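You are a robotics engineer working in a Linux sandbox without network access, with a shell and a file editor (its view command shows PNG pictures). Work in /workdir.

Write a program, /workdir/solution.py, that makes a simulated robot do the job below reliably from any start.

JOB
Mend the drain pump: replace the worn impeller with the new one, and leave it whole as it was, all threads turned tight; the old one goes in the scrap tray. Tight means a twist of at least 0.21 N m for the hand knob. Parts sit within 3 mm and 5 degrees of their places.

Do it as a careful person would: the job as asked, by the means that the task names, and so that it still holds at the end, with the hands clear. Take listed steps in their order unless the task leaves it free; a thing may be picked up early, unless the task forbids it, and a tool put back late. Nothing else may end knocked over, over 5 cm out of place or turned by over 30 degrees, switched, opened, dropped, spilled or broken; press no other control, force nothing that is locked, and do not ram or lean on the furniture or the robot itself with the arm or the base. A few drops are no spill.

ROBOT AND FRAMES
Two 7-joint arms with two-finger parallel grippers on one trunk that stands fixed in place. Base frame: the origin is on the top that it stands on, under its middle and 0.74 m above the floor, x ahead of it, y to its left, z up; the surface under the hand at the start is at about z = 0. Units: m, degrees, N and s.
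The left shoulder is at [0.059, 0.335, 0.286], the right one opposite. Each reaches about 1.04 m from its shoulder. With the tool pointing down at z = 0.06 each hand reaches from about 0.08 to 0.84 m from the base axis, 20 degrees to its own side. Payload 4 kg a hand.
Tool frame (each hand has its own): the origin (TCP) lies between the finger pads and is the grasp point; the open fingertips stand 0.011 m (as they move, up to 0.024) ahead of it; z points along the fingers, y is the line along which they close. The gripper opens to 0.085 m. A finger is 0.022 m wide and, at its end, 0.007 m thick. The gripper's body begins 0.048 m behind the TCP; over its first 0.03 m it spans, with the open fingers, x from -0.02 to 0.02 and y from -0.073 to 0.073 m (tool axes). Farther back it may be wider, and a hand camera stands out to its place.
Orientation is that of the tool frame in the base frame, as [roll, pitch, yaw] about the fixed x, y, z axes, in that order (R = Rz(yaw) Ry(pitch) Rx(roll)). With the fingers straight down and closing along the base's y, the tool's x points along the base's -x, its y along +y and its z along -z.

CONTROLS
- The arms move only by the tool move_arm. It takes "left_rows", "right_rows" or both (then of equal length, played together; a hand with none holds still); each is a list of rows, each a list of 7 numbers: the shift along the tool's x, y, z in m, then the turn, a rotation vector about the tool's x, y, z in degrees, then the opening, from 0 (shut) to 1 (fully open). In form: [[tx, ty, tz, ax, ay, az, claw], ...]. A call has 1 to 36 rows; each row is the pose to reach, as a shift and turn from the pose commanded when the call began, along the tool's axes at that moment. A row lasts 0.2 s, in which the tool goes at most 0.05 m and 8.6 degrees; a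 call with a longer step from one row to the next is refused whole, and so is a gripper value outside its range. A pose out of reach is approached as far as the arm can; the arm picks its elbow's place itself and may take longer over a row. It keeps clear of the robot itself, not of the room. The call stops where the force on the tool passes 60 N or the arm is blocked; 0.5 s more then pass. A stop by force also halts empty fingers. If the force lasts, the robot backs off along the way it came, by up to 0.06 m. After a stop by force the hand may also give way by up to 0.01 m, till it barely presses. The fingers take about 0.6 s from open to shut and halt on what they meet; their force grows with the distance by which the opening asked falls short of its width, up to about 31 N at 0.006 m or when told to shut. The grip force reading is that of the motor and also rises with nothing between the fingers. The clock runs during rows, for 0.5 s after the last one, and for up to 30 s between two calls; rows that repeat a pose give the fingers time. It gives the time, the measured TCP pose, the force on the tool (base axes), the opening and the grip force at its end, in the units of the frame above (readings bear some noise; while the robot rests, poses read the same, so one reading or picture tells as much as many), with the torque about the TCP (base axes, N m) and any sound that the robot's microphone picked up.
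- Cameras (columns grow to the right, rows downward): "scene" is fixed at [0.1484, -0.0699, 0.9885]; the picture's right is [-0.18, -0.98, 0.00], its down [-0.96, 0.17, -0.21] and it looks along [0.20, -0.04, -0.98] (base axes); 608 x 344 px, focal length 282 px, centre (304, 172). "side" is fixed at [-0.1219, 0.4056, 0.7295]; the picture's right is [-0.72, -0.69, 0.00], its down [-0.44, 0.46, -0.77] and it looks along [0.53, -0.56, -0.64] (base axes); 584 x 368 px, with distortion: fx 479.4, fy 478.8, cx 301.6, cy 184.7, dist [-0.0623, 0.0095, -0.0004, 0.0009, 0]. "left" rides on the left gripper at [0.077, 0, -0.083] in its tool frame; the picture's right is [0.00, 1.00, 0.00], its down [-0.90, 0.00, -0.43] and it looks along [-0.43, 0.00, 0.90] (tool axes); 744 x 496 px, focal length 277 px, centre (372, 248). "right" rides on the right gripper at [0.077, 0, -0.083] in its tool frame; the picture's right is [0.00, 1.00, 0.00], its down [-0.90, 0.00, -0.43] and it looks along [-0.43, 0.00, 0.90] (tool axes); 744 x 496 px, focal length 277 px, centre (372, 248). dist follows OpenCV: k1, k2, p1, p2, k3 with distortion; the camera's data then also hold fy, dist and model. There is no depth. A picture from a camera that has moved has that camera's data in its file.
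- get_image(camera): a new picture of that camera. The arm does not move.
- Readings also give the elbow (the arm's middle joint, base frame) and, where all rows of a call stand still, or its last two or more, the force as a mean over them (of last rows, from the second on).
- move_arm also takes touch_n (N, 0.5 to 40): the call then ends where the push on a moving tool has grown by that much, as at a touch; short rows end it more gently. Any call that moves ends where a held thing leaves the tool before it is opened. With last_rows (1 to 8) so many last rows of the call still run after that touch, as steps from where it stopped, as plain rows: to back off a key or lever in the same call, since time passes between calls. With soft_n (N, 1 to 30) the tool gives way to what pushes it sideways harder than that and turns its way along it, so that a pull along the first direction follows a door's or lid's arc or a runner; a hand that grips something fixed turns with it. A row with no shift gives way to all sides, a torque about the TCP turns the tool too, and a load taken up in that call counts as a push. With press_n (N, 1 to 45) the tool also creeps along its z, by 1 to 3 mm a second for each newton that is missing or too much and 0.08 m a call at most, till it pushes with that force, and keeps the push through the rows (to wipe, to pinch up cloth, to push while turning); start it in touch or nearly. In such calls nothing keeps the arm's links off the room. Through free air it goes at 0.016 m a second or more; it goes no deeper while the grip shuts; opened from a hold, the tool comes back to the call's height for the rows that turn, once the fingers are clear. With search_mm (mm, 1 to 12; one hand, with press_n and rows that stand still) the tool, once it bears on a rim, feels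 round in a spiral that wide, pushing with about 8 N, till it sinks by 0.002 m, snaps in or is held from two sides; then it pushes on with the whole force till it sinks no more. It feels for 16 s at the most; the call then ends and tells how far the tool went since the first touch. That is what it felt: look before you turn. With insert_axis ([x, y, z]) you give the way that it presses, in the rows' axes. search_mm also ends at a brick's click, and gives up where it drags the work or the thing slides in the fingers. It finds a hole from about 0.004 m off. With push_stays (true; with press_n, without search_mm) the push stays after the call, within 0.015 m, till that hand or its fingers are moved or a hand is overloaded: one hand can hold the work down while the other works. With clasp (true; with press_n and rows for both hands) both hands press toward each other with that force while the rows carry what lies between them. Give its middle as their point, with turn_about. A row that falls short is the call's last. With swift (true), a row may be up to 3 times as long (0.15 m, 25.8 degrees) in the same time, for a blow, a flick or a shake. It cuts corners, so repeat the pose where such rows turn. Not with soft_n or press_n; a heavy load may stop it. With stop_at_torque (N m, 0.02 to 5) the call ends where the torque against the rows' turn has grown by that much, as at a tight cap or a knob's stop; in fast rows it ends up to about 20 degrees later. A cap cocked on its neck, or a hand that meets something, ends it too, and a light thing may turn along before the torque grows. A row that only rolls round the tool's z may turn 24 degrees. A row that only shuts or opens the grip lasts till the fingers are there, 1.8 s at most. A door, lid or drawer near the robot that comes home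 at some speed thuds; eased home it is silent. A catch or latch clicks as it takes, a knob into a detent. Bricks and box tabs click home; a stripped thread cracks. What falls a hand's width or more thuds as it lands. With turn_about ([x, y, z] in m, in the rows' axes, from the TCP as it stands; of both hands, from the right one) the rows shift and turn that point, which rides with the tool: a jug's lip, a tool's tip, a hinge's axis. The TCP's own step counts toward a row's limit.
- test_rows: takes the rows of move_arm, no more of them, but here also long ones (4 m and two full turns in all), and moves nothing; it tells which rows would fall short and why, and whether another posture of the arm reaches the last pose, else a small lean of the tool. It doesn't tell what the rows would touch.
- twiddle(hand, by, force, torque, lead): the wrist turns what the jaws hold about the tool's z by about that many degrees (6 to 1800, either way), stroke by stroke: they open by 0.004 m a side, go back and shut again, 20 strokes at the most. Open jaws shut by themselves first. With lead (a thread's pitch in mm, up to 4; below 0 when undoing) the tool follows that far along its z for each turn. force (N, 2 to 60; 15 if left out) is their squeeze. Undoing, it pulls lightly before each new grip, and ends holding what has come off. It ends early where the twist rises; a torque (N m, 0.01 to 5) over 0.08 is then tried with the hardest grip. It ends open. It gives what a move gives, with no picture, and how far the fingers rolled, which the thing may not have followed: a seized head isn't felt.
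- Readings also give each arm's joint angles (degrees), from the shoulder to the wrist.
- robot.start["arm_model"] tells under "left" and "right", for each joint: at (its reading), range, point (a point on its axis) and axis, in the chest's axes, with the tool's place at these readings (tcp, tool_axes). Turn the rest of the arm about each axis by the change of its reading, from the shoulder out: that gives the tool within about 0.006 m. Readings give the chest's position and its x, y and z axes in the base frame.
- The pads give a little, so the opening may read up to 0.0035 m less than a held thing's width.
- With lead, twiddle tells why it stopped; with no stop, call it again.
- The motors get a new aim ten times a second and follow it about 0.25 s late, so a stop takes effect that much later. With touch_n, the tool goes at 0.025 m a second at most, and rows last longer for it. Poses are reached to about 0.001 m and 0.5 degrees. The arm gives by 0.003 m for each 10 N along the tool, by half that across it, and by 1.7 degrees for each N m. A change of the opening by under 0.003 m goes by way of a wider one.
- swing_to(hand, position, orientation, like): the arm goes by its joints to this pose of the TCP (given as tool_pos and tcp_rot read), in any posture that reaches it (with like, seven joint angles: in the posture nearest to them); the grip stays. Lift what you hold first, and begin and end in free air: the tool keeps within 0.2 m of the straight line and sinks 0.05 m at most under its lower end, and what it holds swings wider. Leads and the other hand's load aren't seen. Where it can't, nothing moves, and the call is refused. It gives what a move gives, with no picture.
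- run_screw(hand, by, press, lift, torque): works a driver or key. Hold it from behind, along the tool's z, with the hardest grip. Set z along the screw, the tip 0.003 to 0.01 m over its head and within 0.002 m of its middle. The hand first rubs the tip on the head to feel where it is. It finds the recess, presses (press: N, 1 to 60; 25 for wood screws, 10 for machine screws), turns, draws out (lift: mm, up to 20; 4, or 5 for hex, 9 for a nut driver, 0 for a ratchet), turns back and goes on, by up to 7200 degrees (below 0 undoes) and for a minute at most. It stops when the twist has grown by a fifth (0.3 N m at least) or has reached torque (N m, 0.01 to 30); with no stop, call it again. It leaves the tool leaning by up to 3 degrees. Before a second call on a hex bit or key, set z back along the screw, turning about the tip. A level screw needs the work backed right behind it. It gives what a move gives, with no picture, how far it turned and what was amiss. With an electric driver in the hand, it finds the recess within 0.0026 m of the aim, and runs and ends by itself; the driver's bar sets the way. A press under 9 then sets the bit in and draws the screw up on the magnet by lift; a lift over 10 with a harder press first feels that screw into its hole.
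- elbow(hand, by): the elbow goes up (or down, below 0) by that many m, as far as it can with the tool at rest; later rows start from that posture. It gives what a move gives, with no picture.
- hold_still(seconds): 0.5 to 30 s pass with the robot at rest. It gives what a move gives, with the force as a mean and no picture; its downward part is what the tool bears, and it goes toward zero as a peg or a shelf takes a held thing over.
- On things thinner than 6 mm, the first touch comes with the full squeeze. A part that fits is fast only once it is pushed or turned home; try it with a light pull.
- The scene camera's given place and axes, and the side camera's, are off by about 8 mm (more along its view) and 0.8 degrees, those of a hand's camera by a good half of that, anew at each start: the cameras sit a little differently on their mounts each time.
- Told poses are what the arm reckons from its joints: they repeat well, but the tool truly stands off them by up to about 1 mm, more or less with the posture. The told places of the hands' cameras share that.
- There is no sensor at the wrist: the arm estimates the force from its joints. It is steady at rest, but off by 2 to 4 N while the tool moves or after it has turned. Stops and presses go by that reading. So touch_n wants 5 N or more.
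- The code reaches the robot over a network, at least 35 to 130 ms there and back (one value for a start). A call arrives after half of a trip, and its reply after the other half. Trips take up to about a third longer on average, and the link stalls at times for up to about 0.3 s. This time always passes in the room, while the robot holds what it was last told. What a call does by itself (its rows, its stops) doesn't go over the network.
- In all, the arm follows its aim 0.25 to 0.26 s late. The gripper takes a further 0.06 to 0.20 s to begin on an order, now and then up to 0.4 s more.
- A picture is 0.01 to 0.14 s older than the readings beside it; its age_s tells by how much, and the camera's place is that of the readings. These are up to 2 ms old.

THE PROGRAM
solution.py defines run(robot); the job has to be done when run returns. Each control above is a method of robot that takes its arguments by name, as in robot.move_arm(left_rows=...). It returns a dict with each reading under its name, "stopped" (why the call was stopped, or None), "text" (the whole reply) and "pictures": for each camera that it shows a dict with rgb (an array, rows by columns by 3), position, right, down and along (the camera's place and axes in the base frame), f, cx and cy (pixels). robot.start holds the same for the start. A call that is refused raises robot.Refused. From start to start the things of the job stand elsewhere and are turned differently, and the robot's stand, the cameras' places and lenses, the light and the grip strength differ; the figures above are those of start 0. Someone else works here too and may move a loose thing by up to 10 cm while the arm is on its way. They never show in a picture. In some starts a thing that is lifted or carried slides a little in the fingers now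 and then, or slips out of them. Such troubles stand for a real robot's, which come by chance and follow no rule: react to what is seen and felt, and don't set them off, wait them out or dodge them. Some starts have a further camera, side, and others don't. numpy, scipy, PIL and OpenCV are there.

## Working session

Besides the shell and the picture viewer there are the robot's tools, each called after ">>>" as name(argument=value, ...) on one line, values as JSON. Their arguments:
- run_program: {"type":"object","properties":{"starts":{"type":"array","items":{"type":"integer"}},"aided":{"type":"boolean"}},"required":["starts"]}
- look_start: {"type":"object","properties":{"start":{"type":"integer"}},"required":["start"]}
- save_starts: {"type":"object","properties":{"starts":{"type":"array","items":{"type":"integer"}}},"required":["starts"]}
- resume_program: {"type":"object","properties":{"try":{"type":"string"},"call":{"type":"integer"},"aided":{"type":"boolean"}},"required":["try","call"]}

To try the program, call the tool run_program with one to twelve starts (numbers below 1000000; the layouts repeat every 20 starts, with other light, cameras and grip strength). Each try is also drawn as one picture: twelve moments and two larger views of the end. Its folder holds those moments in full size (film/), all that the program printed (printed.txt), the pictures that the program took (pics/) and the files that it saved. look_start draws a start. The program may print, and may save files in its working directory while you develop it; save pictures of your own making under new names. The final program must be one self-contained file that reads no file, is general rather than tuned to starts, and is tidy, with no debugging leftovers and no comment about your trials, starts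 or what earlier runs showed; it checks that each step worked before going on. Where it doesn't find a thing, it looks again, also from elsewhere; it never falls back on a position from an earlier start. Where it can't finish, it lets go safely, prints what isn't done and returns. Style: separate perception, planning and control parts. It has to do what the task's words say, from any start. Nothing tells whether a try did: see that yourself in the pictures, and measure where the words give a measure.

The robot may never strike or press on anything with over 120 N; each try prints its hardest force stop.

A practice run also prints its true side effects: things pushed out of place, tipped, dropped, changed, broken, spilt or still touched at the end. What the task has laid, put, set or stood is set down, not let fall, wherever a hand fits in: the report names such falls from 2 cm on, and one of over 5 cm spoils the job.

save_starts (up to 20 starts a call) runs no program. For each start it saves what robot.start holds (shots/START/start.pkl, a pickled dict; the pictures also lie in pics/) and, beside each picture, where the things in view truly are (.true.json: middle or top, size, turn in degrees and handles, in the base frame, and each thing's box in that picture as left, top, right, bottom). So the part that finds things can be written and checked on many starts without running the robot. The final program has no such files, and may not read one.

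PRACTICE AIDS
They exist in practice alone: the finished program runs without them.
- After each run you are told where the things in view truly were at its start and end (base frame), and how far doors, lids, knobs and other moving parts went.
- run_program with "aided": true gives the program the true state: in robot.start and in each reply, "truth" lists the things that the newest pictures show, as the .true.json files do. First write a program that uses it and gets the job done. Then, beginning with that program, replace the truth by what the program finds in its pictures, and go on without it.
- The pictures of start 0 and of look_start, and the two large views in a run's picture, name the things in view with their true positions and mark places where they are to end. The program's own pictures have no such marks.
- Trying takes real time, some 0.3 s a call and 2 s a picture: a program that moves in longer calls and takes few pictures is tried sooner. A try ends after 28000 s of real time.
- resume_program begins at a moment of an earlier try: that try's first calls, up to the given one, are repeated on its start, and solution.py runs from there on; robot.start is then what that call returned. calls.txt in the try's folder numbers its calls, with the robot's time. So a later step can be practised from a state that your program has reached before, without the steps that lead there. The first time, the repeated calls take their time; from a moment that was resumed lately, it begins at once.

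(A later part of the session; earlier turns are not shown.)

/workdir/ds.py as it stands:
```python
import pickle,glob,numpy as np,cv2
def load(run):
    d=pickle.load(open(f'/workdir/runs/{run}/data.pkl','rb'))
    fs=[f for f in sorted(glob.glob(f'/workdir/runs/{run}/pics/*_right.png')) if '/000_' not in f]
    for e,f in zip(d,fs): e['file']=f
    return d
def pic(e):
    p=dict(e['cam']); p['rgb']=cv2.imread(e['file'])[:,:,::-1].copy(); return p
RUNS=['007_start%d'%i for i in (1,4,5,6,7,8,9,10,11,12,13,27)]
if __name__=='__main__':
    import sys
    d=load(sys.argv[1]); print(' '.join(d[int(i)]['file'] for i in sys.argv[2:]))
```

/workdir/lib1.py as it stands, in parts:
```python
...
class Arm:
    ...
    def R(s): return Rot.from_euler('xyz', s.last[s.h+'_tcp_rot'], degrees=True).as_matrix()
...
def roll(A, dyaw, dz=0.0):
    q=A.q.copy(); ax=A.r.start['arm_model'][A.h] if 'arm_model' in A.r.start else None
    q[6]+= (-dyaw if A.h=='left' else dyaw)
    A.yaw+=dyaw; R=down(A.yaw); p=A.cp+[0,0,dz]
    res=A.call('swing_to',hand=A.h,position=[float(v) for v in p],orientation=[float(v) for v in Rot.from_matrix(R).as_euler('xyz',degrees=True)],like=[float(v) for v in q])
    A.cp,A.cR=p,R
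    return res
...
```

View /workdir/v/a.png

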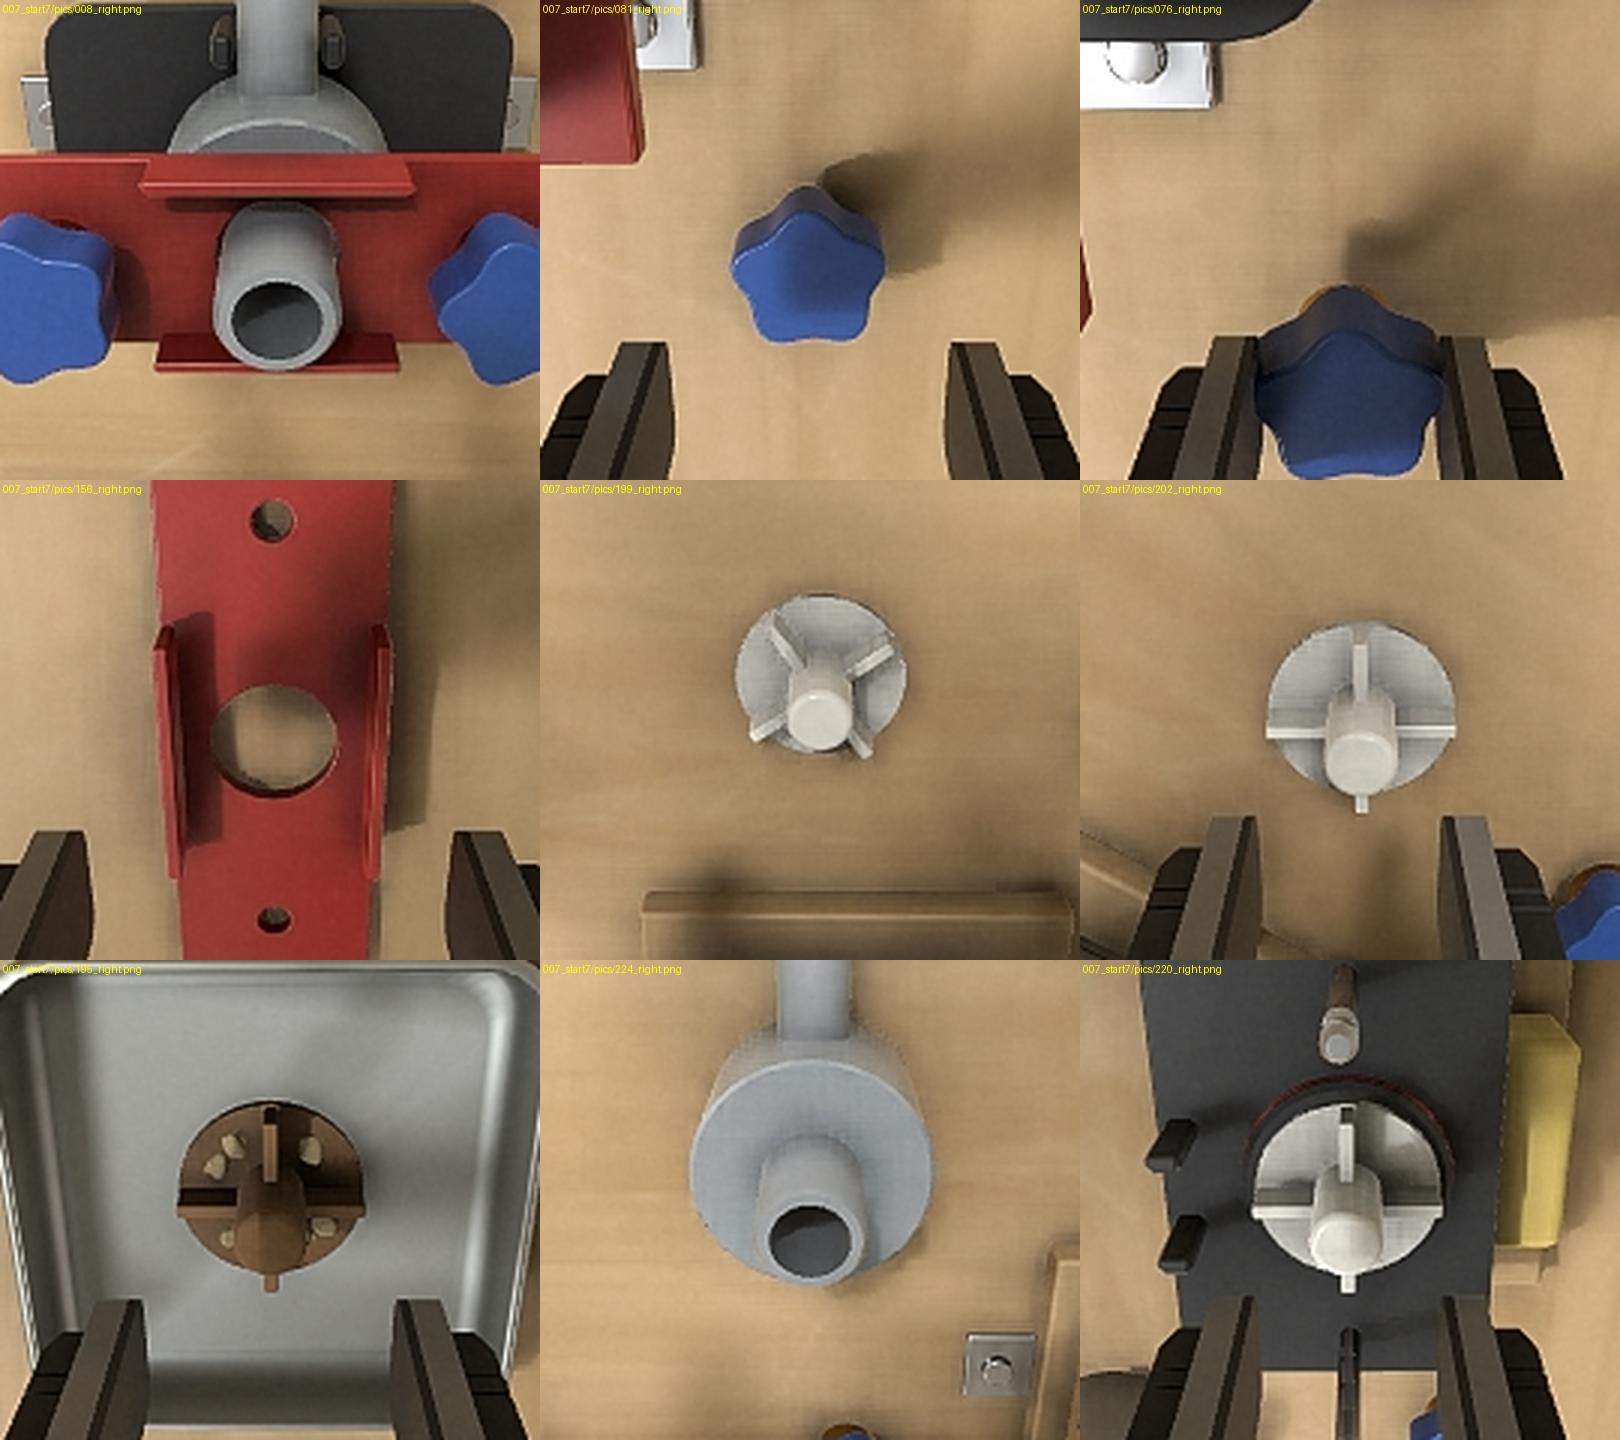

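```bash
cd /workdir && cat > src/a_geometry.py <<'E'
"""Mend the drain pump: open it, swap the impeller, close it and turn the knobs tight.

Lengths are in metres and angles in degrees.  A pose is a 4 x 4 matrix in the base frame.
"""
import itertools

import cv2
import numpy as np
from scipy.spatial import ConvexHull
from scipy.spatial.transform import Rotation


# ======================================================================================
# Geometry
# ======================================================================================

def pose_of(position=(0.0, 0.0, 0.0), yaw=0.0, axes=None):
    pose = np.eye(4)
    c, s = np.cos(np.radians(yaw)), np.sin(np.radians(yaw))
    pose[:3, :3] = [[c, -s, 0], [s, c, 0], [0, 0, 1]] if axes is None else axes
    pose[:len(position), 3] = position
    return pose


def turned(rotvec):
    return Rotation.from_rotvec(rotvec, degrees=True).as_matrix()


def rotvec_of(axes):
    return Rotation.from_matrix(axes[:3, :3]).as_rotvec(degrees=True)


def yaw_of(pose):
    return np.degrees(np.arctan2(-pose[0, 1], pose[1, 1]))


def tilt_of(pose):
    return np.degrees(np.arccos(np.clip(abs(pose[2, 2]), 0, 1)))


def wrap(angle, period=360.0):
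    return (angle + period / 2) % period - period / 2


def apply(pose, points):
    return points @ pose[:3, :3].T + pose[:3, 3]


def apart(a, b):
    """Level distance between two poses."""
    return np.linalg.norm(a[:2, 3] - b[:2, 3])


def circle(radius, x=0.0, y=0.0, corners=48):
    angle = np.linspace(0, 2 * np.pi, corners, endpoint=False)
    radius = radius(angle) if callable(radius) else radius
    return np.c_[x + radius * np.cos(angle), y + radius * np.sin(angle)]


def rectangle(length, width, x=0.0, y=0.0, fillet=0.0):
    points = []
    for quarter, (sx, sy) in enumerate(((1, 1), (-1, 1), (-1, -1), (1, -1))):
        for angle in (quarter + np.linspace(0, 1, 5 if fillet else 1)) * np.pi / 2:
            points.append((x + sx * (length / 2 - fillet) + fillet * np.cos(angle),
                           y + sy * (width / 2 - fillet) + fillet * np.sin(angle)))
    return np.array(points)


class Prism:
    """A counter-clockwise outline drawn out from low to high along the z of its frame.

    shows: "contour" (only its silhouette is a reliable edge), "top" (the top rim as well),
    "rim" (a mere rim, as of a hole, that hides nothing) or "nothing" (it only hides).
    """

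    def __init__(self, outline, low, high, shows="contour", frame=np.eye(4), spacing=0.0015):
        self.outline, self.low, self.high = np.asarray(outline, float), low, high
        self.shows, self.frame, self.spacing = shows, frame, spacing
        sides = np.roll(self.outline, -1, axis=0) - self.outline
        lengths = np.linalg.norm(sides, axis=1)
        self.ways = sides / lengths[:, None]
        self.outward = np.c_[self.ways[:, 1], -self.ways[:, 0]]
        ends = np.cumsum(lengths)
        marks = np.arange(spacing / 2, ends[-1], spacing)
        self.side_of = np.searchsorted(ends, marks)
        along = marks - (ends - lengths)[self.side_of]
        self.ring = self.outline[self.side_of] + along[:, None] * self.ways[self.side_of]
        self.corners = apply(frame, np.array([(x, y, z) for z in (low, high) for x, y in self.outline]))
        self.planes = None
        if shows != "rim":
            self.planes = np.unique(ConvexHull(self.corners).equations.round(7), axis=0)

    def moved(self, pose, shows=None):
        return Prism(self.outline, self.low, self.high, shows or self.shows, pose @ self.frame, self.spacing)

    def edges(self, eye):
        """Points on the edges that face the eye, each with the edge's direction."""
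        eye = apply(np.linalg.inv(self.frame), eye)
        facing = ((eye[:2] - self.outline) * self.outward).sum(axis=1) > 0
        rows = []
        for z, cap_facing in ((self.high, eye[2] > self.high), (self.low, eye[2] < self.low)):
            keep = (facing[self.side_of] != cap_facing) | (z == self.high and self.shows != "contour")
            level = np.zeros(keep.sum())
            rows.append(np.c_[self.ring[keep], level + z, self.ways[self.side_of[keep]], level])
            if self.shows == "rim":
                break
        heights = np.arange(self.low + self.spacing / 2, self.high, self.spacing)
        for x, y in self.outline[facing != np.roll(facing, 1)]:
            rows.append(np.array([(x, y, z, 0, 0, 1) for z in heights]).reshape(-1, 6))
        rows = np.vstack(rows)
        return np.c_[apply(self.frame, rows[:, :3]), rows[:, 3:] @ self.frame[:3, :3].T]

    def hides(self, points, eye, margin):
        """Whether the sight line from each point to the eye passes through the prism."""
        depth = points @ self.planes[:, :3].T + self.planes[:, 3] - margin
        rate = (eye - points) @ self.planes[:, :3].T
        crossing = -depth / np.where(np.abs(rate) < 1e-12, 1e-12, rate)
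        enter = np.where(rate <= -1e-12, crossing, 0).max(axis=1, initial=0)
        leave = np.where(rate > -1e-12, crossing, 1).min(axis=1, initial=1)
        return enter < leave


class Shape:
    """A rigid body made of prisms; it looks the same after a turn by period."""

    def __init__(self, prisms, period=360.0):
        self.prisms, self.period = prisms, period
        self.solids = [prism for prism in prisms if prism.planes is not None]
        self.corners = np.vstack([prism.corners for prism in prisms])

    def moved(self, pose):
        return [prism.moved(pose) for prism in self.prisms]

    def hides(self, pose, points, eye, margin):
        back = np.linalg.inv(pose)
        points, eye = apply(back, points), apply(back, eye)
        return np.any([solid.hides(points, eye, margin) for solid in self.solids], axis=0)

    def edges(self, pose, eye):
        """Points and directions of the edges that the body does not hide itself."""
        local_eye = apply(np.linalg.inv(pose), eye)
        rows = np.vstack([prism.edges(local_eye) for prism in self.prisms if prism.shows != "nothing"])
        points, ways = apply(pose, rows[:, :3]), rows[:, 3:] @ pose[:3, :3].T
        seen = ~self.hides(pose, points, eye, -0.0001)
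        return points[seen], ways[seen]

    def distance(self, pose, points):
        """A lower bound of each point's distance from the body; below zero inside it."""
        points = apply(np.linalg.inv(pose), points)
        return np.min([(points @ s.planes[:, :3].T + s.planes[:, 3]).max(axis=-1) for s in self.solids], axis=0)


E
cat > src/b_models.py <<'E'
# ======================================================================================
# What the things look like.  Each origin is under the middle of the thing's foot.
# ======================================================================================

ALONG_X = pose_of(axes=[[0, 0, 1], [1, 0, 0], [0, 1, 0]])
ALONG_Y = pose_of(axes=[[1, 0, 0], [0, 0, -1], [0, 1, 0]])
STUD_OFFSET = 0.046
IMPELLER_SEAT, HOUSING_SEAT, PLATE_SEAT, KNOB_SEAT = 0.064, 0.058, 0.100, 0.104

KNOB = Shape([Prism(circle(lambda a: 0.0146 + 0.0014 * np.cos(5 * a), corners=60), 0.013, 0.025, spacing=0.001),
              Prism(circle(0.009), 0.0, 0.013, "nothing")], period=72)
PLATE = Shape([Prism(rectangle(0.044, 0.128), 0.0, 0.004, spacing=0.002),
               Prism(rectangle(0.003, 0.052, x=0.0205), 0.003, 0.016, spacing=0.002),
               Prism(rectangle(0.003, 0.052, x=-0.0205), 0.003, 0.016, spacing=0.002)], period=180)
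HOUSING = Shape([Prism(circle(0.029), 0.0, 0.042),
                 Prism(circle(0.012), 0.040, 0.072),
                 Prism(circle(0.0085), 0.072, 0.072, "rim", spacing=0.001),
                 Prism(circle(0.009, y=0.020), -0.056, -0.025, frame=ALONG_X)])
IMPELLER = Shape([Prism(circle(0.021), 0.0, 0.003),
                  Prism(circle(0.0075), 0.002, 0.028, "top"),
                  Prism(rectangle(0.041, 0.003), 0.002, 0.014, "top"),
                  Prism(rectangle(0.003, 0.041), 0.002, 0.014, "top")], period=90)
TRAY = Shape([Prism(rectangle(0.110, 0.110, fillet=0.012), 0.0, 0.024, "top", spacing=0.004)], period=90)
LEAFLET = Shape([Prism([(-0.0965, 0), (0.0965, 0), (0, 0.265)], -0.21, 0.21, frame=ALONG_Y, spacing=0.01)])
PUMP_BASE = Shape([Prism(rectangle(0.090, 0.124, fillet=0.012), 0.050, 0.058, spacing=0.003)])
PUMP = Shape(PLATE.moved(pose_of((0, 0, PLATE_SEAT))) + HOUSING.moved(pose_of((0, 0, HOUSING_SEAT)))
             + [Prism(circle(0.017, y=y, corners=12), KNOB_SEAT, KNOB_SEAT + 0.025, "nothing")
                for y in (STUD_OFFSET, -STUD_OFFSET)])


def hand_shape(opening):
    """The fingers and their links in the tool frame."""
    half = opening / 2
    tip = 0.0245 - 1.85 * opening ** 2
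    pad = np.array([(half, tip), (half, tip - 0.040), (half + 0.016, tip - 0.040), (half + 0.008, tip)])
    link = np.array([(half, tip - 0.038), (0.0, -0.050), (0.0, -0.090), (0.073, -0.090), (half + 0.030, tip - 0.040)])
    return Shape([Prism(outline * (side, 1), -width, width, frame=ALONG_X, spacing=0.05)
                  for outline, width in ((pad, 0.011), (link, 0.018)) for side in (1, -1)])


E
cat > src/c_vision.py <<'E'
# ======================================================================================
# Perception
# ======================================================================================

class Mount:
    """How a hand camera truly sits, compared with the place told for it."""

    DOUBT = np.array([0.004, 0.004, 0.005, 0.5, 0.5, 0.5])

    def __init__(self):
        self.error = np.zeros(6)
        self.known = False


def nudge(change):
    return pose_of(change[:3], axes=turned(change[3:]))


def sample(image, pixels):
    """Bilinear values at pixels (..., 2)."""
    grid = pixels.reshape(len(pixels), -1, 2).astype(np.float32)
    values = cv2.remap(image, grid, None, cv2.INTER_LINEAR, borderMode=cv2.BORDER_REPLICATE)
    return values.reshape(pixels.shape[:-1] + image.shape[2:])


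def edge_field(tones, floor):
    """Each pixel's edge direction as a doubled-angle vector, of length 1 for a clear edge."""
    dx = cv2.Scharr(tones, cv2.CV_32F, 1, 0, scale=1 / 32)
    dy = cv2.Scharr(tones, cv2.CV_32F, 0, 1, scale=1 / 32)
    xx, yy, xy = (dx * dx).sum(axis=2), (dy * dy).sum(axis=2), (dx * dy).sum(axis=2)
    return np.dstack([xx - yy, 2 * xy]) / (xx + yy + floor ** 2)[..., None]


def doubled(normals):
    return np.c_[normals[:, 0] ** 2 - normals[:, 1] ** 2, 2 * normals[:, 0] * normals[:, 1]]


class View:
    """One picture with its camera, and the bodies known to stand in its way."""

    def __init__(self, picture, mount, screens):
        self.rgb = np.asarray(picture["rgb"], np.float32)
        self.tones = cv2.GaussianBlur(self.rgb, (0, 0), 0.7)
        self.field = edge_field(np.log(self.tones + 30), 0.04)
        self.told = pose_of(picture["position"], axes=np.array([picture[k] for k in ("right", "down", "along")]).T)
        self.focal, self.middle = picture["f"], np.array([picture["cx"], picture["cy"]]) - 0.5
        self.mount, self.screens = mount, screens

    @property
    def pose(self):
        return self.told @ nudge(self.mount.error)

    def project(self, points):
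        local = apply(np.linalg.inv(self.pose), points)
        return self.middle + self.focal * local[..., :2] / np.maximum(local[..., 2:], 1e-3)

    def shows(self, points):
        pixels = self.project(points)
        seen = np.all((pixels > 3) & (pixels < np.array(self.rgb.shape[1::-1]) - 4), axis=1)
        for shape, pose in self.screens:
            seen[seen] = ~shape.hides(pose, points[seen], self.pose[:3, 3], 0.0015)
        return seen

    def outline(self, shape, pose):
        """The visible edge points of a body: in space, in the picture, and their normals there."""
        points, ways = shape.edges(pose, self.pose[:3, 3])
        seen = self.shows(points)
        points, ways = points[seen], ways[seen]
        pixels = self.project(points)
        run = self.project(points + 1e-4 * ways) - pixels
        run /= np.linalg.norm(run, axis=1, keepdims=True) + 1e-12
        return points, pixels, np.c_[run[:, 1], -run[:, 0]]

    def nearest_edges(self, pixels, normals, reach):
        """How far along each normal the likeliest edge lies, and how clear it is (0 to 1)."""
        steps = np.arange(-reach - 1, reach + 1.25, 0.5)
        profile = sample(self.tones, pixels[:, None] + steps[:, None] * normals[:, None])
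        slope = np.linalg.norm(profile[:, 2:] - profile[:, :-2], axis=2)
        before, here, after = slope[:, :-2], slope[:, 1:-1], slope[:, 2:]
        steps = steps[2:-2]
        merit = np.where((here >= before) & (here > after), here, 0) * np.exp(-(steps / reach) ** 2)
        best = np.arange(len(pixels)), merit.argmax(axis=1)
        bend = np.minimum(before[best] - 2 * here[best] + after[best], -1e-6)
        offset = steps[best[1]] + 0.25 * np.clip((before[best] - after[best]) / bend, -1, 1)
        return offset, merit[best] ** 2 / (merit[best] ** 2 + 12.0 ** 2)


def refine(shape, pose, views, doubt, mount=None, reaches=(4, 3, 2, 2, 1.5)):
    """Pull a body's edges onto those in the pictures.

    doubt says how far the pose may be off along and about its own axes.  With a mount, that
    camera's error is adjusted too.
    """
    scale = np.r_[doubt, Mount.DOUBT if mount else np.zeros(6)]
    change = np.zeros(6)
    for reach in reaches:
        now = pose @ nudge(change)
        state = np.r_[change, mount.error if mount else np.zeros(6)] / np.maximum(scale, 1e-12)
        matrix, vector = np.eye(12), -state
        for view in views:
            points, pixels, normals = view.outline(shape, now)
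            if len(points) < 10:
                continue
            offset, clarity = view.nearest_edges(pixels, normals, reach)
            weight = clarity / (1 + (3 * offset / reach) ** 2) ** 2
            local = apply(np.linalg.inv(view.pose), points)
            pull = np.c_[normals, -(normals * local[:, :2]).sum(axis=1) / local[:, 2]] * view.focal / local[:, 2:]
            own_pull = pull @ view.pose[:3, :3].T @ pose[:3, :3]
            lever = (points - now[:3, 3]) @ pose[:3, :3]
            rows = scale * np.c_[own_pull, np.radians(np.cross(lever, own_pull)), -pull, -np.radians(np.cross(local, pull))]
            matrix += rows.T @ (weight[:, None] * rows)
            vector += rows.T @ (weight * offset)
        step = scale * np.linalg.solve(matrix, vector)
        change += step[:6]
        if mount:
            mount.error = mount.error + step[6:]
    return pose @ nudge(change)


E
cat > dev.py <<'E'
import sys,glob,numpy as np,cv2
from ds import *
for f in sorted(glob.glob('/workdir/src/[a-z]_*.py')): exec(compile(open(f).read(),f,'exec'))
np.set_printoptions(precision=2,suppress=True,linewidth=200)
def mkview(e,mount):
    return View(pic(e),mount,[(hand_shape(e['op']),pose_of(e['pos'],axes=e['R']))])
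def tr(e,name): return [t for t in e['truth'] if t['name']==name]
def draw(view,items,box=None,sc=4):
    im=view.rgb.astype(np.uint8)
    P=[view.outline(s,p)[1] for s,p in items]
    if box is None:
        A=np.vstack(P); lo=np.maximum(A.min(0)-12,0).astype(int); hi=np.minimum(A.max(0)+12,im.shape[1::-1]).astype(int)
    else: lo,hi=np.array(box[:2]),np.array(box[2:])
    if sc>50: sc=sc/max(hi-lo)
    im=cv2.resize(im[lo[1]:hi[1],lo[0]:hi[0]],None,fx=sc,fy=sc,interpolation=cv2.INTER_CUBIC)
    for p in P:
        for u in (p-lo+0.5)*sc-0.5: cv2.circle(im,tuple(np.round(u).astype(int)),1,(0,255,0),-1)
    return im
def sheet(ims,out,cols=3):
    h=max(i.shape[0] for i in ims); w=max(i.shape[1] for i in ims)
    W=np.zeros((h*((len(ims)+cols-1)//cols),w*cols,3),np.uint8)
    for k,i in enumerate(ims): W[h*(k//cols):h*(k//cols)+i.shape[0],w*(k%cols):w*(k%cols)+i.shape[1]]=i
    cv2.imwrite(out,W[:,:,::-1])
def calib(d):
    m=Mount(); V=[mkview(e,m) for e in d[2:7]]
    c=tr(d[2],'clamp plate')[0]['centre']; P=pose_of(c[:2])
    P=refine(PUMP,P,V,[.01,.01,0,0,0,5],m,reaches=(20,16,12,8,6,4,3,2,2,1.5,1.5))
    return m,V,P,c
E
cat > t1.py <<'E'
from dev import *
import time
for r in RUNS:
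    d=load(r); t=time.time(); m,V,P,c=calib(d)
    res=[]
    for v in V:
        pts,px,n=v.outline(PUMP,P); o,w=v.nearest_edges(px,n,2); res.append(np.median(np.abs(o[w>.5])))
    print(r,(P[:2,3]-c[:2])*1000,round(yaw_of(P),2),m.error*[1e3,1e3,1e3,1,1,1],np.array(res),round(time.time()-t,1))
    if r=='007_start7': sheet([draw(v,[(PUMP,P),(PUMP_BASE,P)],sc=760) for v in V[:4]],'v/a.png',2)
E
python3 t1.py
```

```text
007_start1 [ 0.37 -0.88] -0.04 [ 0.66  0.18 -6.11 -0.56 -0.02  0.02] [0.4  0.55 0.6  0.41 0.69] 0.5
007_start4 [-0.59 -0.55] 0.54 [-3.19  2.6  -9.92 -0.71 -0.4   0.08] [0.37 0.46 1.29 1.09 0.61] 0.5
007_start5 [-1.   -0.22] 0.06 [-2.57 -3.12  2.57 -0.3   0.14  0.05] [0.26 0.34 0.44 0.36 0.45] 0.5
007_start6 [-0.87  0.47] -0.11 [-1.01 -2.79 -3.35 -0.51 -0.06 -0.13] [0.33 0.51 0.51 0.42 0.6 ] 0.5
007_start7 [-0.69 -0.18] 0.39 [ 1.72 -2.41 -9.24 -0.59 -0.65 -0.19] [0.21 0.31 0.44 0.39 0.35] 0.5
007_start8 [-0.12 -1.42] 0.48 [ 2.68 -3.03  5.91 -0.78  0.71  0.27] [0.59 0.57 0.64 0.6  0.57] 0.5
007_start9 [-1.04  1.1 ] 0.14 [-2.74 -2.01 -6.68 -1.22 -0.03 -0.06] [0.33 0.66 0.61 0.4  0.6 ] 0.6
007_start10 [-0.27 -0.4 ] 0.48 [-0.48  5.95 -2.51  0.43  0.34  0.04] [0.59 0.57 0.62 1.16 0.7 ] 0.6
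007_start11 [ 0.07 -0.39] -0.59 [-2.95 -0.13  3.09 -0.52  0.09  0.15] [0.46 0.48 0.49 0.33 0.47] 0.5
007_start12 [-0.94 -0.43] -0.26 [-4.37 -3.01 -5.44 -0.62  0.09  0.05] [0.34 0.46 0.42 0.37 0.46] 0.8
007_start13 [0.42 0.88] 0.03 [-0.56 -0.75 -1.55 -0.6   0.15  0.17] [0.33 0.39 0.45 0.29 0.38] 0.5
007_start27 [0.92 0.33] -0.3 [-0.61 -0.19  0.06 -0.75 -0.23 -0.27] [0.27 0.38 0.44 0.37 0.37] 0.5
```

View /workdir/v/a.png

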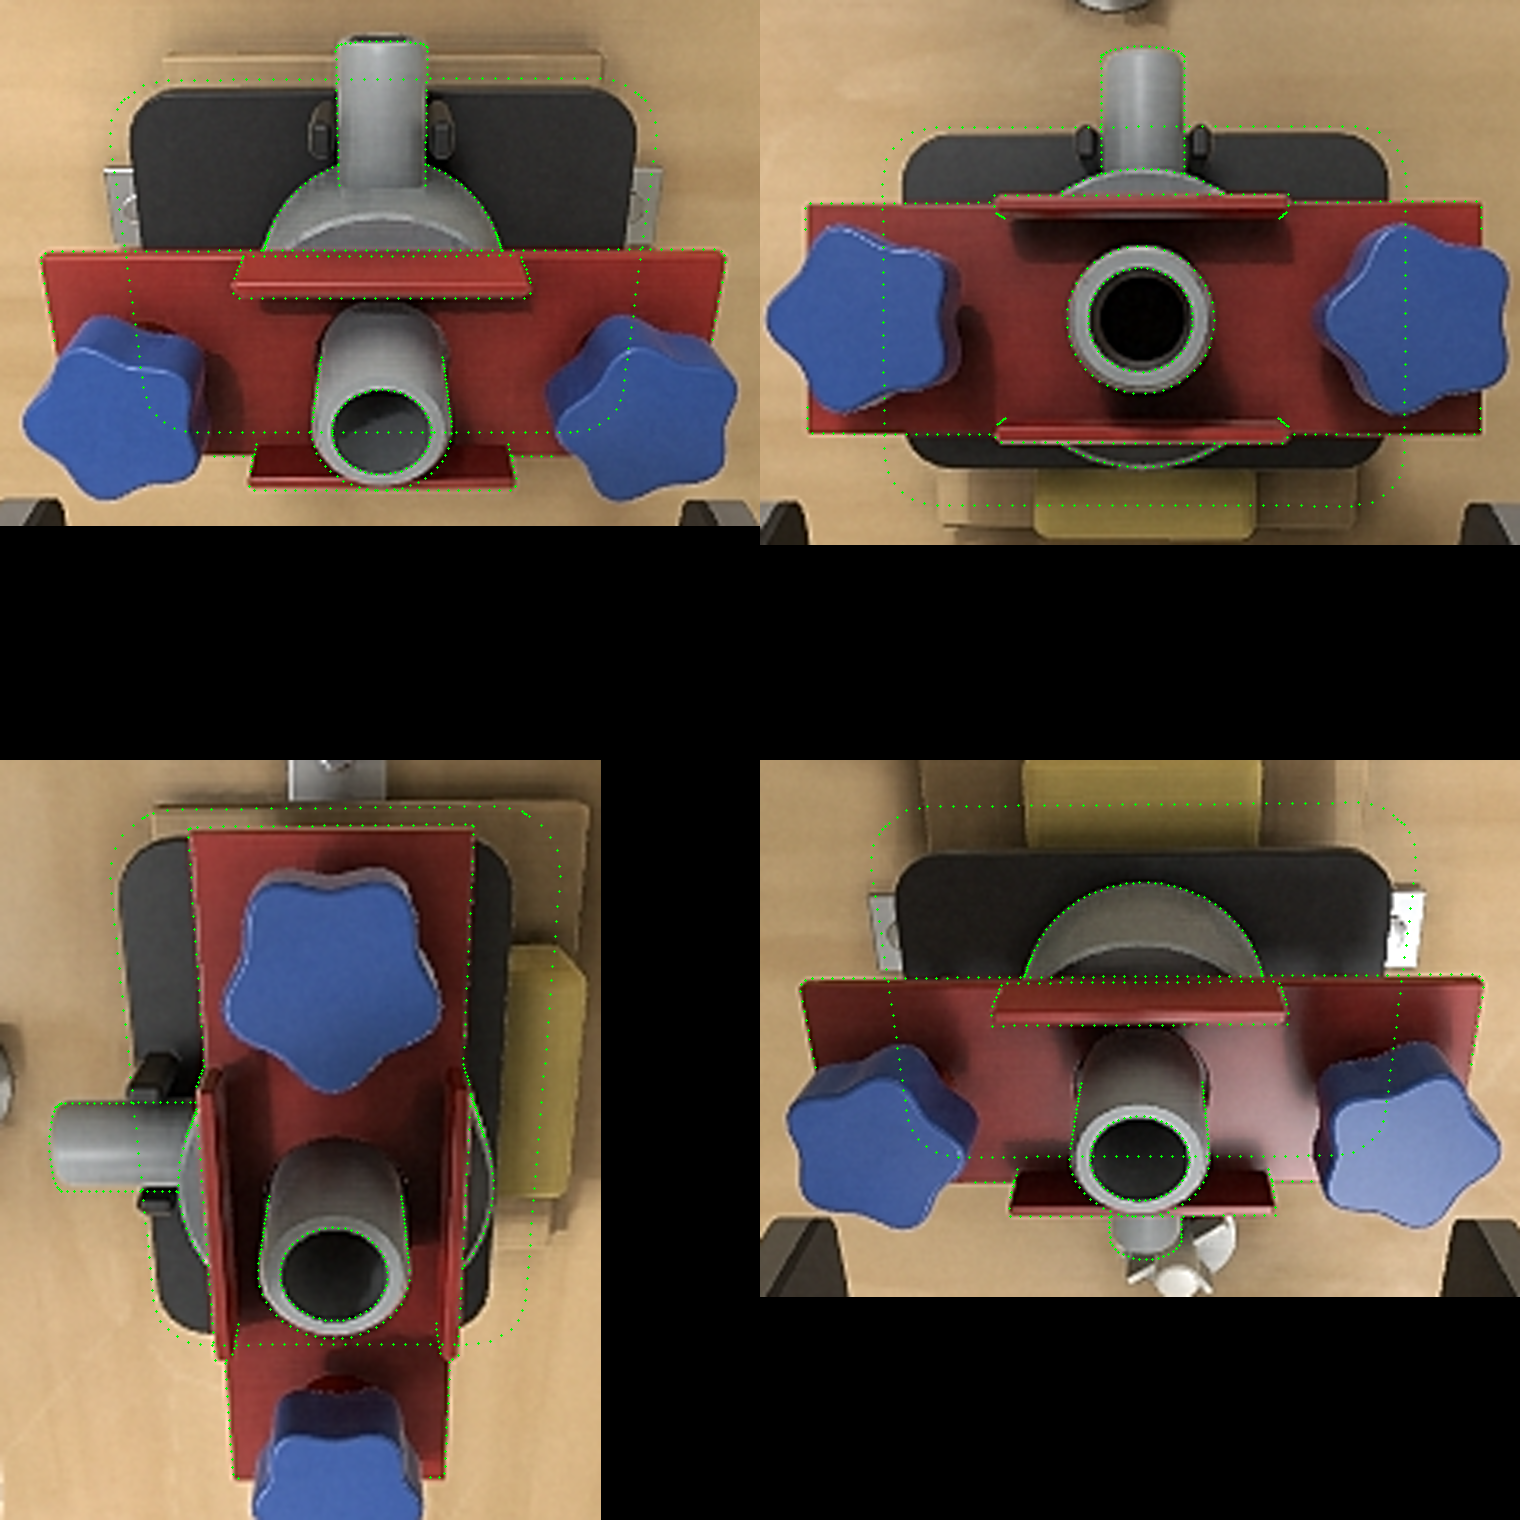

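```bash
cd /workdir && cat > t2.py <<'E'
from dev import *
from scipy.optimize import least_squares
for r in RUNS:
    d=load(r); m,V,P,c=calib(d)
    for it in range(1):
        P=refine(PUMP,P,V,[.01,.01,0,1,1,5],m,reaches=(3,2,2,1.5,1.5))
    obs=[]
    for v in V:
        pts,px,n=v.outline(PUMP,P); o,w=v.nearest_edges(px,n,2); k=w>.4
        obs.append((apply(np.linalg.inv(P),pts[k]),(px+o[:,None]*n)[k],n[k],v))
    def res(x,mask):
        x=x*mask; R=[]
        for X,u,n,v in obs:
            C=v.told@nudge(m.error+x[:6]*[1e-3,1e-3,1e-3,1,1,1]); L=apply(np.linalg.inv(C)@P@nudge(x[6:12]*[1e-3,1e-3,0,1,1,1]),X)
            q=L[:,:2]/L[:,2:]; q=q*(1+x[13]*.01*(q**2).sum(1,keepdims=True))
            R.append(((v.middle+x[14:16]+v.focal*(1+.01*x[12])*q-u)*n).sum(1))
        return np.r_[np.concatenate(R),x*.01]
    out=''
    for mask in ([1]*12+[0]*4,[1]*13+[0]*3,[1]*14+[0]*2):
        s=least_squares(res,np.zeros(16),args=(np.array(mask),),loss='soft_l1',f_scale=.3)
        out+=' | %.3f %s'%(np.median(np.abs(s.fun)),s.x[12:sum(mask)])
    print(r,(P[:2,3]-c[:2])*1000,rotvec_of(P),m.error*[1e3,1e3,1e3,1,1,1],out)
d=load(RUNS[1])
for e in d[:12]:
    v=mkview(e,Mount()); T=np.linalg.inv(pose_of(e['pos'],axes=e['R']))@v.told; print(T[:3,3]*1000,rotvec_of(T),e['cam']['age_s'])
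E
python3 t2.py
```

```text
007_start1 [ 0.43 -1.02] [-0.07 -0.02 -0.13] [ 0.7   0.23 -6.08 -0.53 -0.04  0.08]  | 0.552 [] | 0.529 [4.31] | 0.530 [ 3.52 -5.03]
007_start4 [-0.68 -1.01] [-0.05  0.24  0.59] [-3.7   3.63 -9.85 -0.49 -0.37  0.04]  | 0.445 [] | 0.432 [4.91] | 0.430 [5.2  1.71]
007_start5 [-0.8  -0.36] [-0.07 -0.1  -0.03] [-2.43 -3.09  2.64 -0.28  0.09  0.11]  | 0.368 [] | 0.356 [2.59] | 0.350 [ 2.46 -1.36]
007_start6 [-0.57  0.27] [-0.11 -0.17 -0.17] [-0.85 -2.82 -3.33 -0.51 -0.12 -0.1 ]  | 0.447 [] | 0.453 [2.36] | 0.460 [ 2.04 -3.28]
007_start7 [-0.46  0.04] [ 0.11 -0.13  0.51] [ 1.61 -2.47 -9.21 -0.6  -0.61 -0.27]  | 0.341 [] | 0.343 [1.66] | 0.335 [ 1.39 -4.07]
007_start8 [-0.17 -1.67] [-0.14 -0.01  0.59] [ 3.78 -3.3   6.25 -0.86  0.43  0.16]  | 0.482 [] | 0.476 [3.49] | 0.474 [ 3.17 -1.97]
007_start9 [-1.06  0.99] [-0.06  0.02  0.12] [-2.63 -1.94 -6.66 -1.2  -0.07 -0.06]  | 0.504 [] | 0.514 [3.07] | 0.512 [ 2.54 -6.15]
007_start10 [-0.52 -0.75] [-0.17  0.15  0.39] [-0.21  5.07 -2.36  0.05  0.26  0.01]  | 0.610 [] | 0.609 [0.03] | 0.605 [ 0.   -1.57]
007_start11 [ 0.34 -0.39] [-0.   -0.14 -0.59] [-2.97 -0.07  3.05 -0.49  0.09  0.17]  | 0.442 [] | 0.437 [1.33] | 0.431 [ 0.61 -3.56]
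007_start12 [-0.73 -0.56] [-0.07 -0.12 -0.28] [-4.33 -3.03 -5.42 -0.62  0.07  0.06]  | 0.405 [] | 0.403 [2.51] | 0.400 [ 2.22 -2.9 ]
007_start13 [0.44 1.04] [ 0.09 -0.01  0.08] [-0.65 -0.77 -1.56 -0.61  0.18  0.12]  | 0.373 [] | 0.372 [2.05] | 0.374 [ 1.91 -0.99]
007_start27 [1.1  0.42] [ 0.04 -0.1  -0.27] [-0.68 -0.37  0.05 -0.81 -0.21 -0.29]  | 0.377 [] | 0.379 [1.5] | 0.379 [ 1.2  -2.19]
[ 76.7   -1.35 -83.6 ] [-20.04 -20.07  88.44] 0.111
[ 76.3   -0.86 -83.61] [-19.92 -20.15  88.46] 0.118
[ 77.   -1.2 -83.5] [-20.02 -20.08  88.45] 0.091
[ 77.04  -1.34 -83.58] [-20.03 -20.05  88.44] 0.111
[ 75.65  -0.13 -83.43] [-20.03 -20.02  88.46] 0.091
[ 77.2    0.85 -84.4 ] [-19.84 -19.97  88.5 ] 0.118
[ 78.16  -0.06 -83.14] [-19.91 -19.97  88.31] 0.115
[ 75.6    0.15 -83.5 ] [-20.03 -20.02  88.44] 0.117
[ 75.7   -0.15 -83.6 ] [-20.03 -20.03  88.45] 0.1
[ 75.7    0.45 -84.  ] [-19.99 -19.94  88.46] 0.094
[ 77.29  -1.2  -83.53] [-19.95 -20.12  88.43] 0.097
[ 75.4    0.09 -83.6 ] [-20.01 -20.    88.44] 0.097
```

```bash
cd /workdir && cat > t3.py <<'E'
from dev import *
for r in RUNS[:5]:
    d=load(r); print(r)
    for e in d[:12]+d[20:60:8]:
        v=mkview(e,Mount()); T=pose_of(e['pos'],axes=e['R']); print(e['tag'][:8],e['pos'],round(yaw_of(T)),(v.told[:3,3]-apply(T,np.array([.077,0,-.083])))*1000, rotvec_of(T[:3,:3].T@v.told[:3,:3]))
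E
python3 t3.py | head -60; cat runs/007_start4/pics/008_right.json; sed -n 1,20p runs/007_start4/calls.txt | cut -c1-300
```

```text
007_start1
overview [0.25 0.15 0.33] 0 [ 0.04 -1.02  0.44] [-20.06 -19.98  88.39]
overview [ 0.28 -0.12  0.33] 0 [ 0.3  -0.79  0.3 ] [-20.04 -20.03  88.41]
calib [0.32 0.1  0.17] 0 [ 0.3 -0.7  0.6] [-20.04 -20.06  88.47]
calib [0.36 0.1  0.17] 0 [-0.02 -0.69  0.06] [-20.13 -20.02  88.39]
calib [0.33 0.1  0.18] -90 [-0.04 -0.94  0.33] [-19.97 -19.9   88.43]
calib [0.33 0.1  0.17] 180 [-0.24 -0.82  0.33] [-19.89 -19.94  88.37]
calib [0.32 0.1  0.18] 90 [ 0.12 -0.56  0.34] [-19.89 -20.06  88.42]
lifted k [0.32 0.15 0.18] -90 [ 0.08 -0.86  0.37] [-20.04 -19.88  88.49]
carried  [0.29 0.22 0.05] -90 [ 0.02 -0.96  0.1 ] [-20.08 -20.04  88.47]
parked k [0.29 0.22 0.08] -90 [ 0.08 -0.71  0.53] [-20.07 -19.9   88.5 ]
lifted k [0.32 0.05 0.18] -90 [ 0.09 -1.16  0.4 ] [-20.08 -19.95  88.42]
carried  [0.36 0.22 0.05] -90 [-0.11 -1.01  0.23] [-20.01 -19.92  88.42]
lifted h [0.32 0.1  0.18] 0 [ 0.16 -0.84  0.27] [-20.07 -20.06  88.42]
find new [ 0.16 -0.04  0.1 ] 0 [ 0.4  -0.91  0.1 ] [-20.11 -20.06  88.43]
find hou [ 0.31 -0.06  0.13] 0 [-0.16 -0.96  0.33] [-20.1  -20.05  88.38]
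find pla [0.17 0.17 0.09] -90 [ 0.16 -1.04  0.03] [-20.08 -19.94  88.45]
over kno [0.29 0.22 0.08] -89 [ 0.24 -0.99  0.4 ] [-19.99 -19.91  88.42]
007_start4
overview [0.25 0.15 0.33] 0 [ 0.3  -1.34  0.6 ] [-20.04 -20.07  88.44]
overview [ 0.28 -0.12  0.33] 0 [ 0.7  -0.87  0.6 ] [-19.92 -20.15  88.46]
calib [0.33 0.05 0.17] 0 [ 0.  -1.2  0.5] [-20.02 -20.08  88.45]
calib [0.36 0.05 0.17] 0 [ 0.21 -1.34  0.54] [-20.03 -20.05  88.44]
calib [0.33 0.05 0.18] -90 [-0.13 -1.34  0.43] [-20.03 -20.02  88.46]
calib [0.32 0.05 0.17] 180 [ 0.2  -0.86  1.4 ] [-19.84 -19.97  88.5 ]
calib [0.33 0.05 0.18] 90 [ 0.06 -1.16  0.14] [-19.91 -19.97  88.31]
lifted k [0.33 0.1  0.18] -90 [ 0.14 -1.4   0.5 ] [-20.03 -20.02  88.44]
carried  [0.36 0.17 0.05] -90 [-0.16 -1.3   0.6 ] [-20.03 -20.03  88.45]
parked k [0.36 0.17 0.08] -90 [ 0.44 -1.3   1.  ] [-19.99 -19.94  88.46]
lifted k [0.32 0.   0.18] 18 [ 0.1  -1.23  0.53] [-19.95 -20.12  88.43]
carried  [0.21 0.1  0.05] -90 [ 0.1 -1.6  0.6] [-20.01 -20.    88.44]
lifted h [0.33 0.05 0.18] 0 [ 0.35 -0.93  0.57] [-20.01 -20.11  88.43]
find new [0.42 0.09 0.1 ] 0 [ 0.26 -1.46  0.57] [-20.02 -20.01  88.4 ]
over hou [0.24 0.18 0.11] 0 [ 0.54 -1.06  0.94] [-20.03 -20.09  88.43]
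gripped  [ 0.17 -0.02  0.03] -90 [-0.16 -1.39  0.57] [-20.02 -19.95  88.41]
lifted k [0.36 0.17 0.07] -89 [-0.18 -1.54  0.53] [-20.07 -19.99  88.5 ]
007_start5
overview [0.25 0.15 0.33] 0 [-0.95 -0.16  0.14] [-20.12 -19.86  88.31]
overview [ 0.28 -0.12  0.33] 0 [-1.2  -0.16  0.6 ] [-20.06 -19.96  88.24]
calib [0.23 0.15 0.17] 0 [-1.   -0.37  0.5 ] [-20.1  -19.94  88.3 ]
calib [0.26 0.15 0.17] 0 [-1.   -0.59  0.7 ] [-20.16 -19.95  88.26]
calib [0.22 0.15 0.18] -90 [-1.3  -0.46  0.67] [-19.97 -19.78  88.28]
calib [0.23 0.15 0.17] 180 [-1.45 -0.47  0.47] [-19.93 -20.    88.28]
calib [0.23 0.15 0.18] 90 [-1.06 -0.2   0.5 ] [-20.12 -20.08  88.2 ]
lifted k [0.23 0.2  0.18] -90 [-1.1  -0.59  0.57] [-19.98 -19.8   88.3 ]
carried  [0.26 0.31 0.05] -90 [-1.2  -0.29  0.27] [-19.99 -19.86  88.29]
parked k [0.26 0.31 0.08] -90 [-1.1   0.21  1.57] [-19.96 -19.76  88.31]
lifted k [0.23 0.1  0.18] -90 [-1.08 -0.44  0.44] [-19.97 -19.88  88.34]
carried  [ 0.2  -0.08  0.05] -90 [-1.18 -0.89  0.67] [-19.88 -19.84  88.33]
lifted h [0.23 0.15 0.18] 0 [-1.16 -0.48  0.63] [-20.15 -19.93  88.29]
find new [0.21 0.24 0.1 ] -7 [-1.18 -0.77  0.13] [-20.02 -19.95  88.27]
over hou [ 0.23 -0.05  0.11] -7 [-0.82 -0.5   0.64] [-20.14 -19.83  88.3 ]
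gripped  [ 0.11 -0.02  0.03] -97 [-0.85 -0.3   0.37] [-19.94 -19.92  88.31]
gripped  [0.25 0.31 0.03] -88 [-0.65 -0.64  0.14] [-19.93 -19.85  88.3 ]
007_start6
overview [0.25 0.15 0.33] 0 [-0.66  0.12  0.03] [-19.98 -19.96  88.28]
overview [ 0.28 -0.12  0.33] 0 [-0.7   0.54  0.6 ] [-20.   -20.05  88.39]
calib [0.28 0.15 0.17] 0 [-0.7  0.4  0.5] [-20.05 -20.04  88.39]
calib [0.31 0.15 0.17] 0 [-0.59  0.22  0.43] [-20.08 -20.02  88.37]
calib [0.27 0.15 0.18] -90 [-1.57  0.5  -0.  ] [-20.29 -19.99  88.38]
{"position": [0.2484, 0.0486, 0.2542], "right": [0.0016, 1.0, -0.0003], "down": [0.9021, -0.0012, 0.4315], "along": [0.4315, -0.0009, -0.9021], "f": 277.0, "cx": 372.0, "cy": 248.0, "age_s": 0.091}1 3.4 s move_arm
2 5.8 s move_arm
3 5.8 s get_image
4 7.8 s move_arm
5 7.8 s get_image
6 10.4 s move_arm
7 10.5 s get_image
8 12.6 s move_arm
9 12.7 s get_image
10 15.8 s move_arm
11 15.9 s get_image
12 19.0 s move_arm
13 19.1 s get_image
14 22.0 s move_arm
15 22.1 s get_image
16 22.9 s move_arm
17 24.4 s move_arm
18 25.2 s move_arm
19 26.3 s move_arm
20 27.5 s move_arm
```

```bash
cd /workdir && cat > t3.py <<'E'
from dev import *
for s in range(14):
    S=pickle.load(open(f'shots/{s}/start.pkl','rb')); o=[]
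    for h in ('left','right'):
        T=pose_of(S[h+'_tool_pos'],axes=Rotation.from_euler('xyz',S[h+'_tcp_rot'],degrees=True).as_matrix())
        o.append((np.array(S['pictures'][h]['position'])-apply(T,np.array([.077,0,-.083])))*1000)
    print(s,*o)
print(S.keys()); print(S['text'])
E
python3 t3.py; cat runs/007_start4/pics/000_right.json; cat shots/4/pics/000_right.json; head -5 runs/007_start4/log.txt
```

```text
0 [-1.14 -0.3  -0.53] [ 0.64 -1.06  0.13]
1 [-0.8   0.37 -0.4 ] [ 0.3 -0.9  0.3]
2 [-0.66  0.7  -0.47] [-1.3  -0.94 -0.1 ]
3 [ 0.7  0.8 -0.3] [-1.   0.3  0.7]
4 [-1.2  0.1 -0.3] [ 0.3 -1.2  0.4]
5 [-0.3   0.94 -0.5 ] [-0.7  -0.47  0.6 ]
6 [ 0.8  1.  -0.3] [-0.7  0.4  0.5]
7 [-0.36  0.41 -0.47] [ 0.1  -0.92  0.2 ]
8 [-0.6  0.1 -0.3] [ 0.25 -0.77  0.17]
9 [ 1.1   1.13 -0.4 ] [-0.9   0.38  0.5 ]
10 [-0.96 -0.46 -0.27] [ 0.9 -0.7  0.5]
11 [-0.6   0.01 -0.2 ] [ 0.34 -0.76  0.33]
12 [-0.06  1.23 -0.37] [-0.6 -0.1  0.3]
13 [-0.71 -1.2  -1.43] [1.   0.53 0.3 ]
dict_keys(['stopped', 'text', 't', 'left_tool_pos', 'left_tcp_rot', 'left_force', 'left_moment', 'left_opening', 'left_gripper_force', 'left_joint angles', 'left_elbow', 'right_tool_pos', 'right_tcp_rot', 'right_force', 'right_moment', 'right_opening', 'right_gripper_force', 'right_joint angles', 'right_elbow', 'chest position', 'chest axes', 'pictures', 'arm_model'])
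t: 0.0
left_tool_pos: [0.3528, 0.1312, 0.3956]
left_tcp_rot: [180.0, 0.2, 180.0]
left_force: [0.0, 0.0, 0.0]
left_moment: [0.0, 0.0, 0.0]
left_opening: 0.0851
left_gripper_force: 0.0
left_joint angles: [12.2, 6.5, -25.2, 84.0, 2.9, 89.9, 142.8]
left_elbow: [0.105, 0.326, 0.704]
right_tool_pos: [0.4148, -0.1977, 0.3609]
right_tcp_rot: [-180.0, 0.0, -179.9]
right_force: [0.0, 0.0, 0.0]
right_moment: [0.0, 0.0, 0.0]
right_opening: 0.0851
right_gripper_force: 0.0
right_joint angles: [-24.9, 17.4, -61.2, 85.3, 15.2, 86.2, 143.9]
right_elbow: [0.165, -0.3881, 0.689]
chest position: [-0.0001, 0.0001, 0.2858]
chest axes: [[1.0, 0.0004, 0.0], [-0.0004, 1.0, 0.0], [0.0, 0.0, 1.0]]
{"position": [0.2786, -0.1251, 0.4769], "right": [0.0014, 1.0, -0.0005], "down": [0.9023, -0.0011, 0.4313], "along": [0.4313, -0.0011, -0.9023], "f": 277.0, "cx": 372.0, "cy": 248.0, "age_s": 0.101}{"position": [0.2786, -0.1251, 0.4769], "right": [0.0014, 1.0, -0.0005], "down": [0.9023, -0.0011, 0.4313], "along": [0.4313, -0.0011, -0.9023], "f": 277.0, "cx": 372.0, "cy": 248.0, "age_s": 0.101}[array([0.36, 0.17, 0.  ]), array([0.21, 0.1 , 0.  ]), array([ 0.17, -0.02,  0.  ]), array([0.24, 0.18, 0.  ])]
park t 3.4 [0.3305, 0.5497, 0.3809] e [ 0.5 -0.3  0.9] [179.9, 0.3, -120.0] F [1.2, -1.1, 0.5] M [0.47, 0.2, 0.07] op 0.0852 0.1 q [ -7   4  36  89  -2  87 162] []
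calib t 22.0 [0.3253, 0.0506, 0.1803] e [0.3 0.6 0.3] [-179.8, 0.1, -90.2] F [-2.6, -3.2, 3.8] M [0.38, -0.44, 0.13] op 0.0852 0.0 q [  84   33   44   96  -25   62 -122] []
pull t 123.8 [0.3252, 0.0958, 0.1514] e [ 0.2 -0.2 -1. ] [180.0, 0.3, 90.1] F [-3.6, -4.9, 1.8] M [-0.04, -0.46, 0.23] op 0.03 32.9 q [55 35 -5 88  4 57 29] []
  T lifted knob 125.6 hand knob rel [ -0.4   0.3 -27.1] yaw -53.0 tilt 0 op 0.03
```

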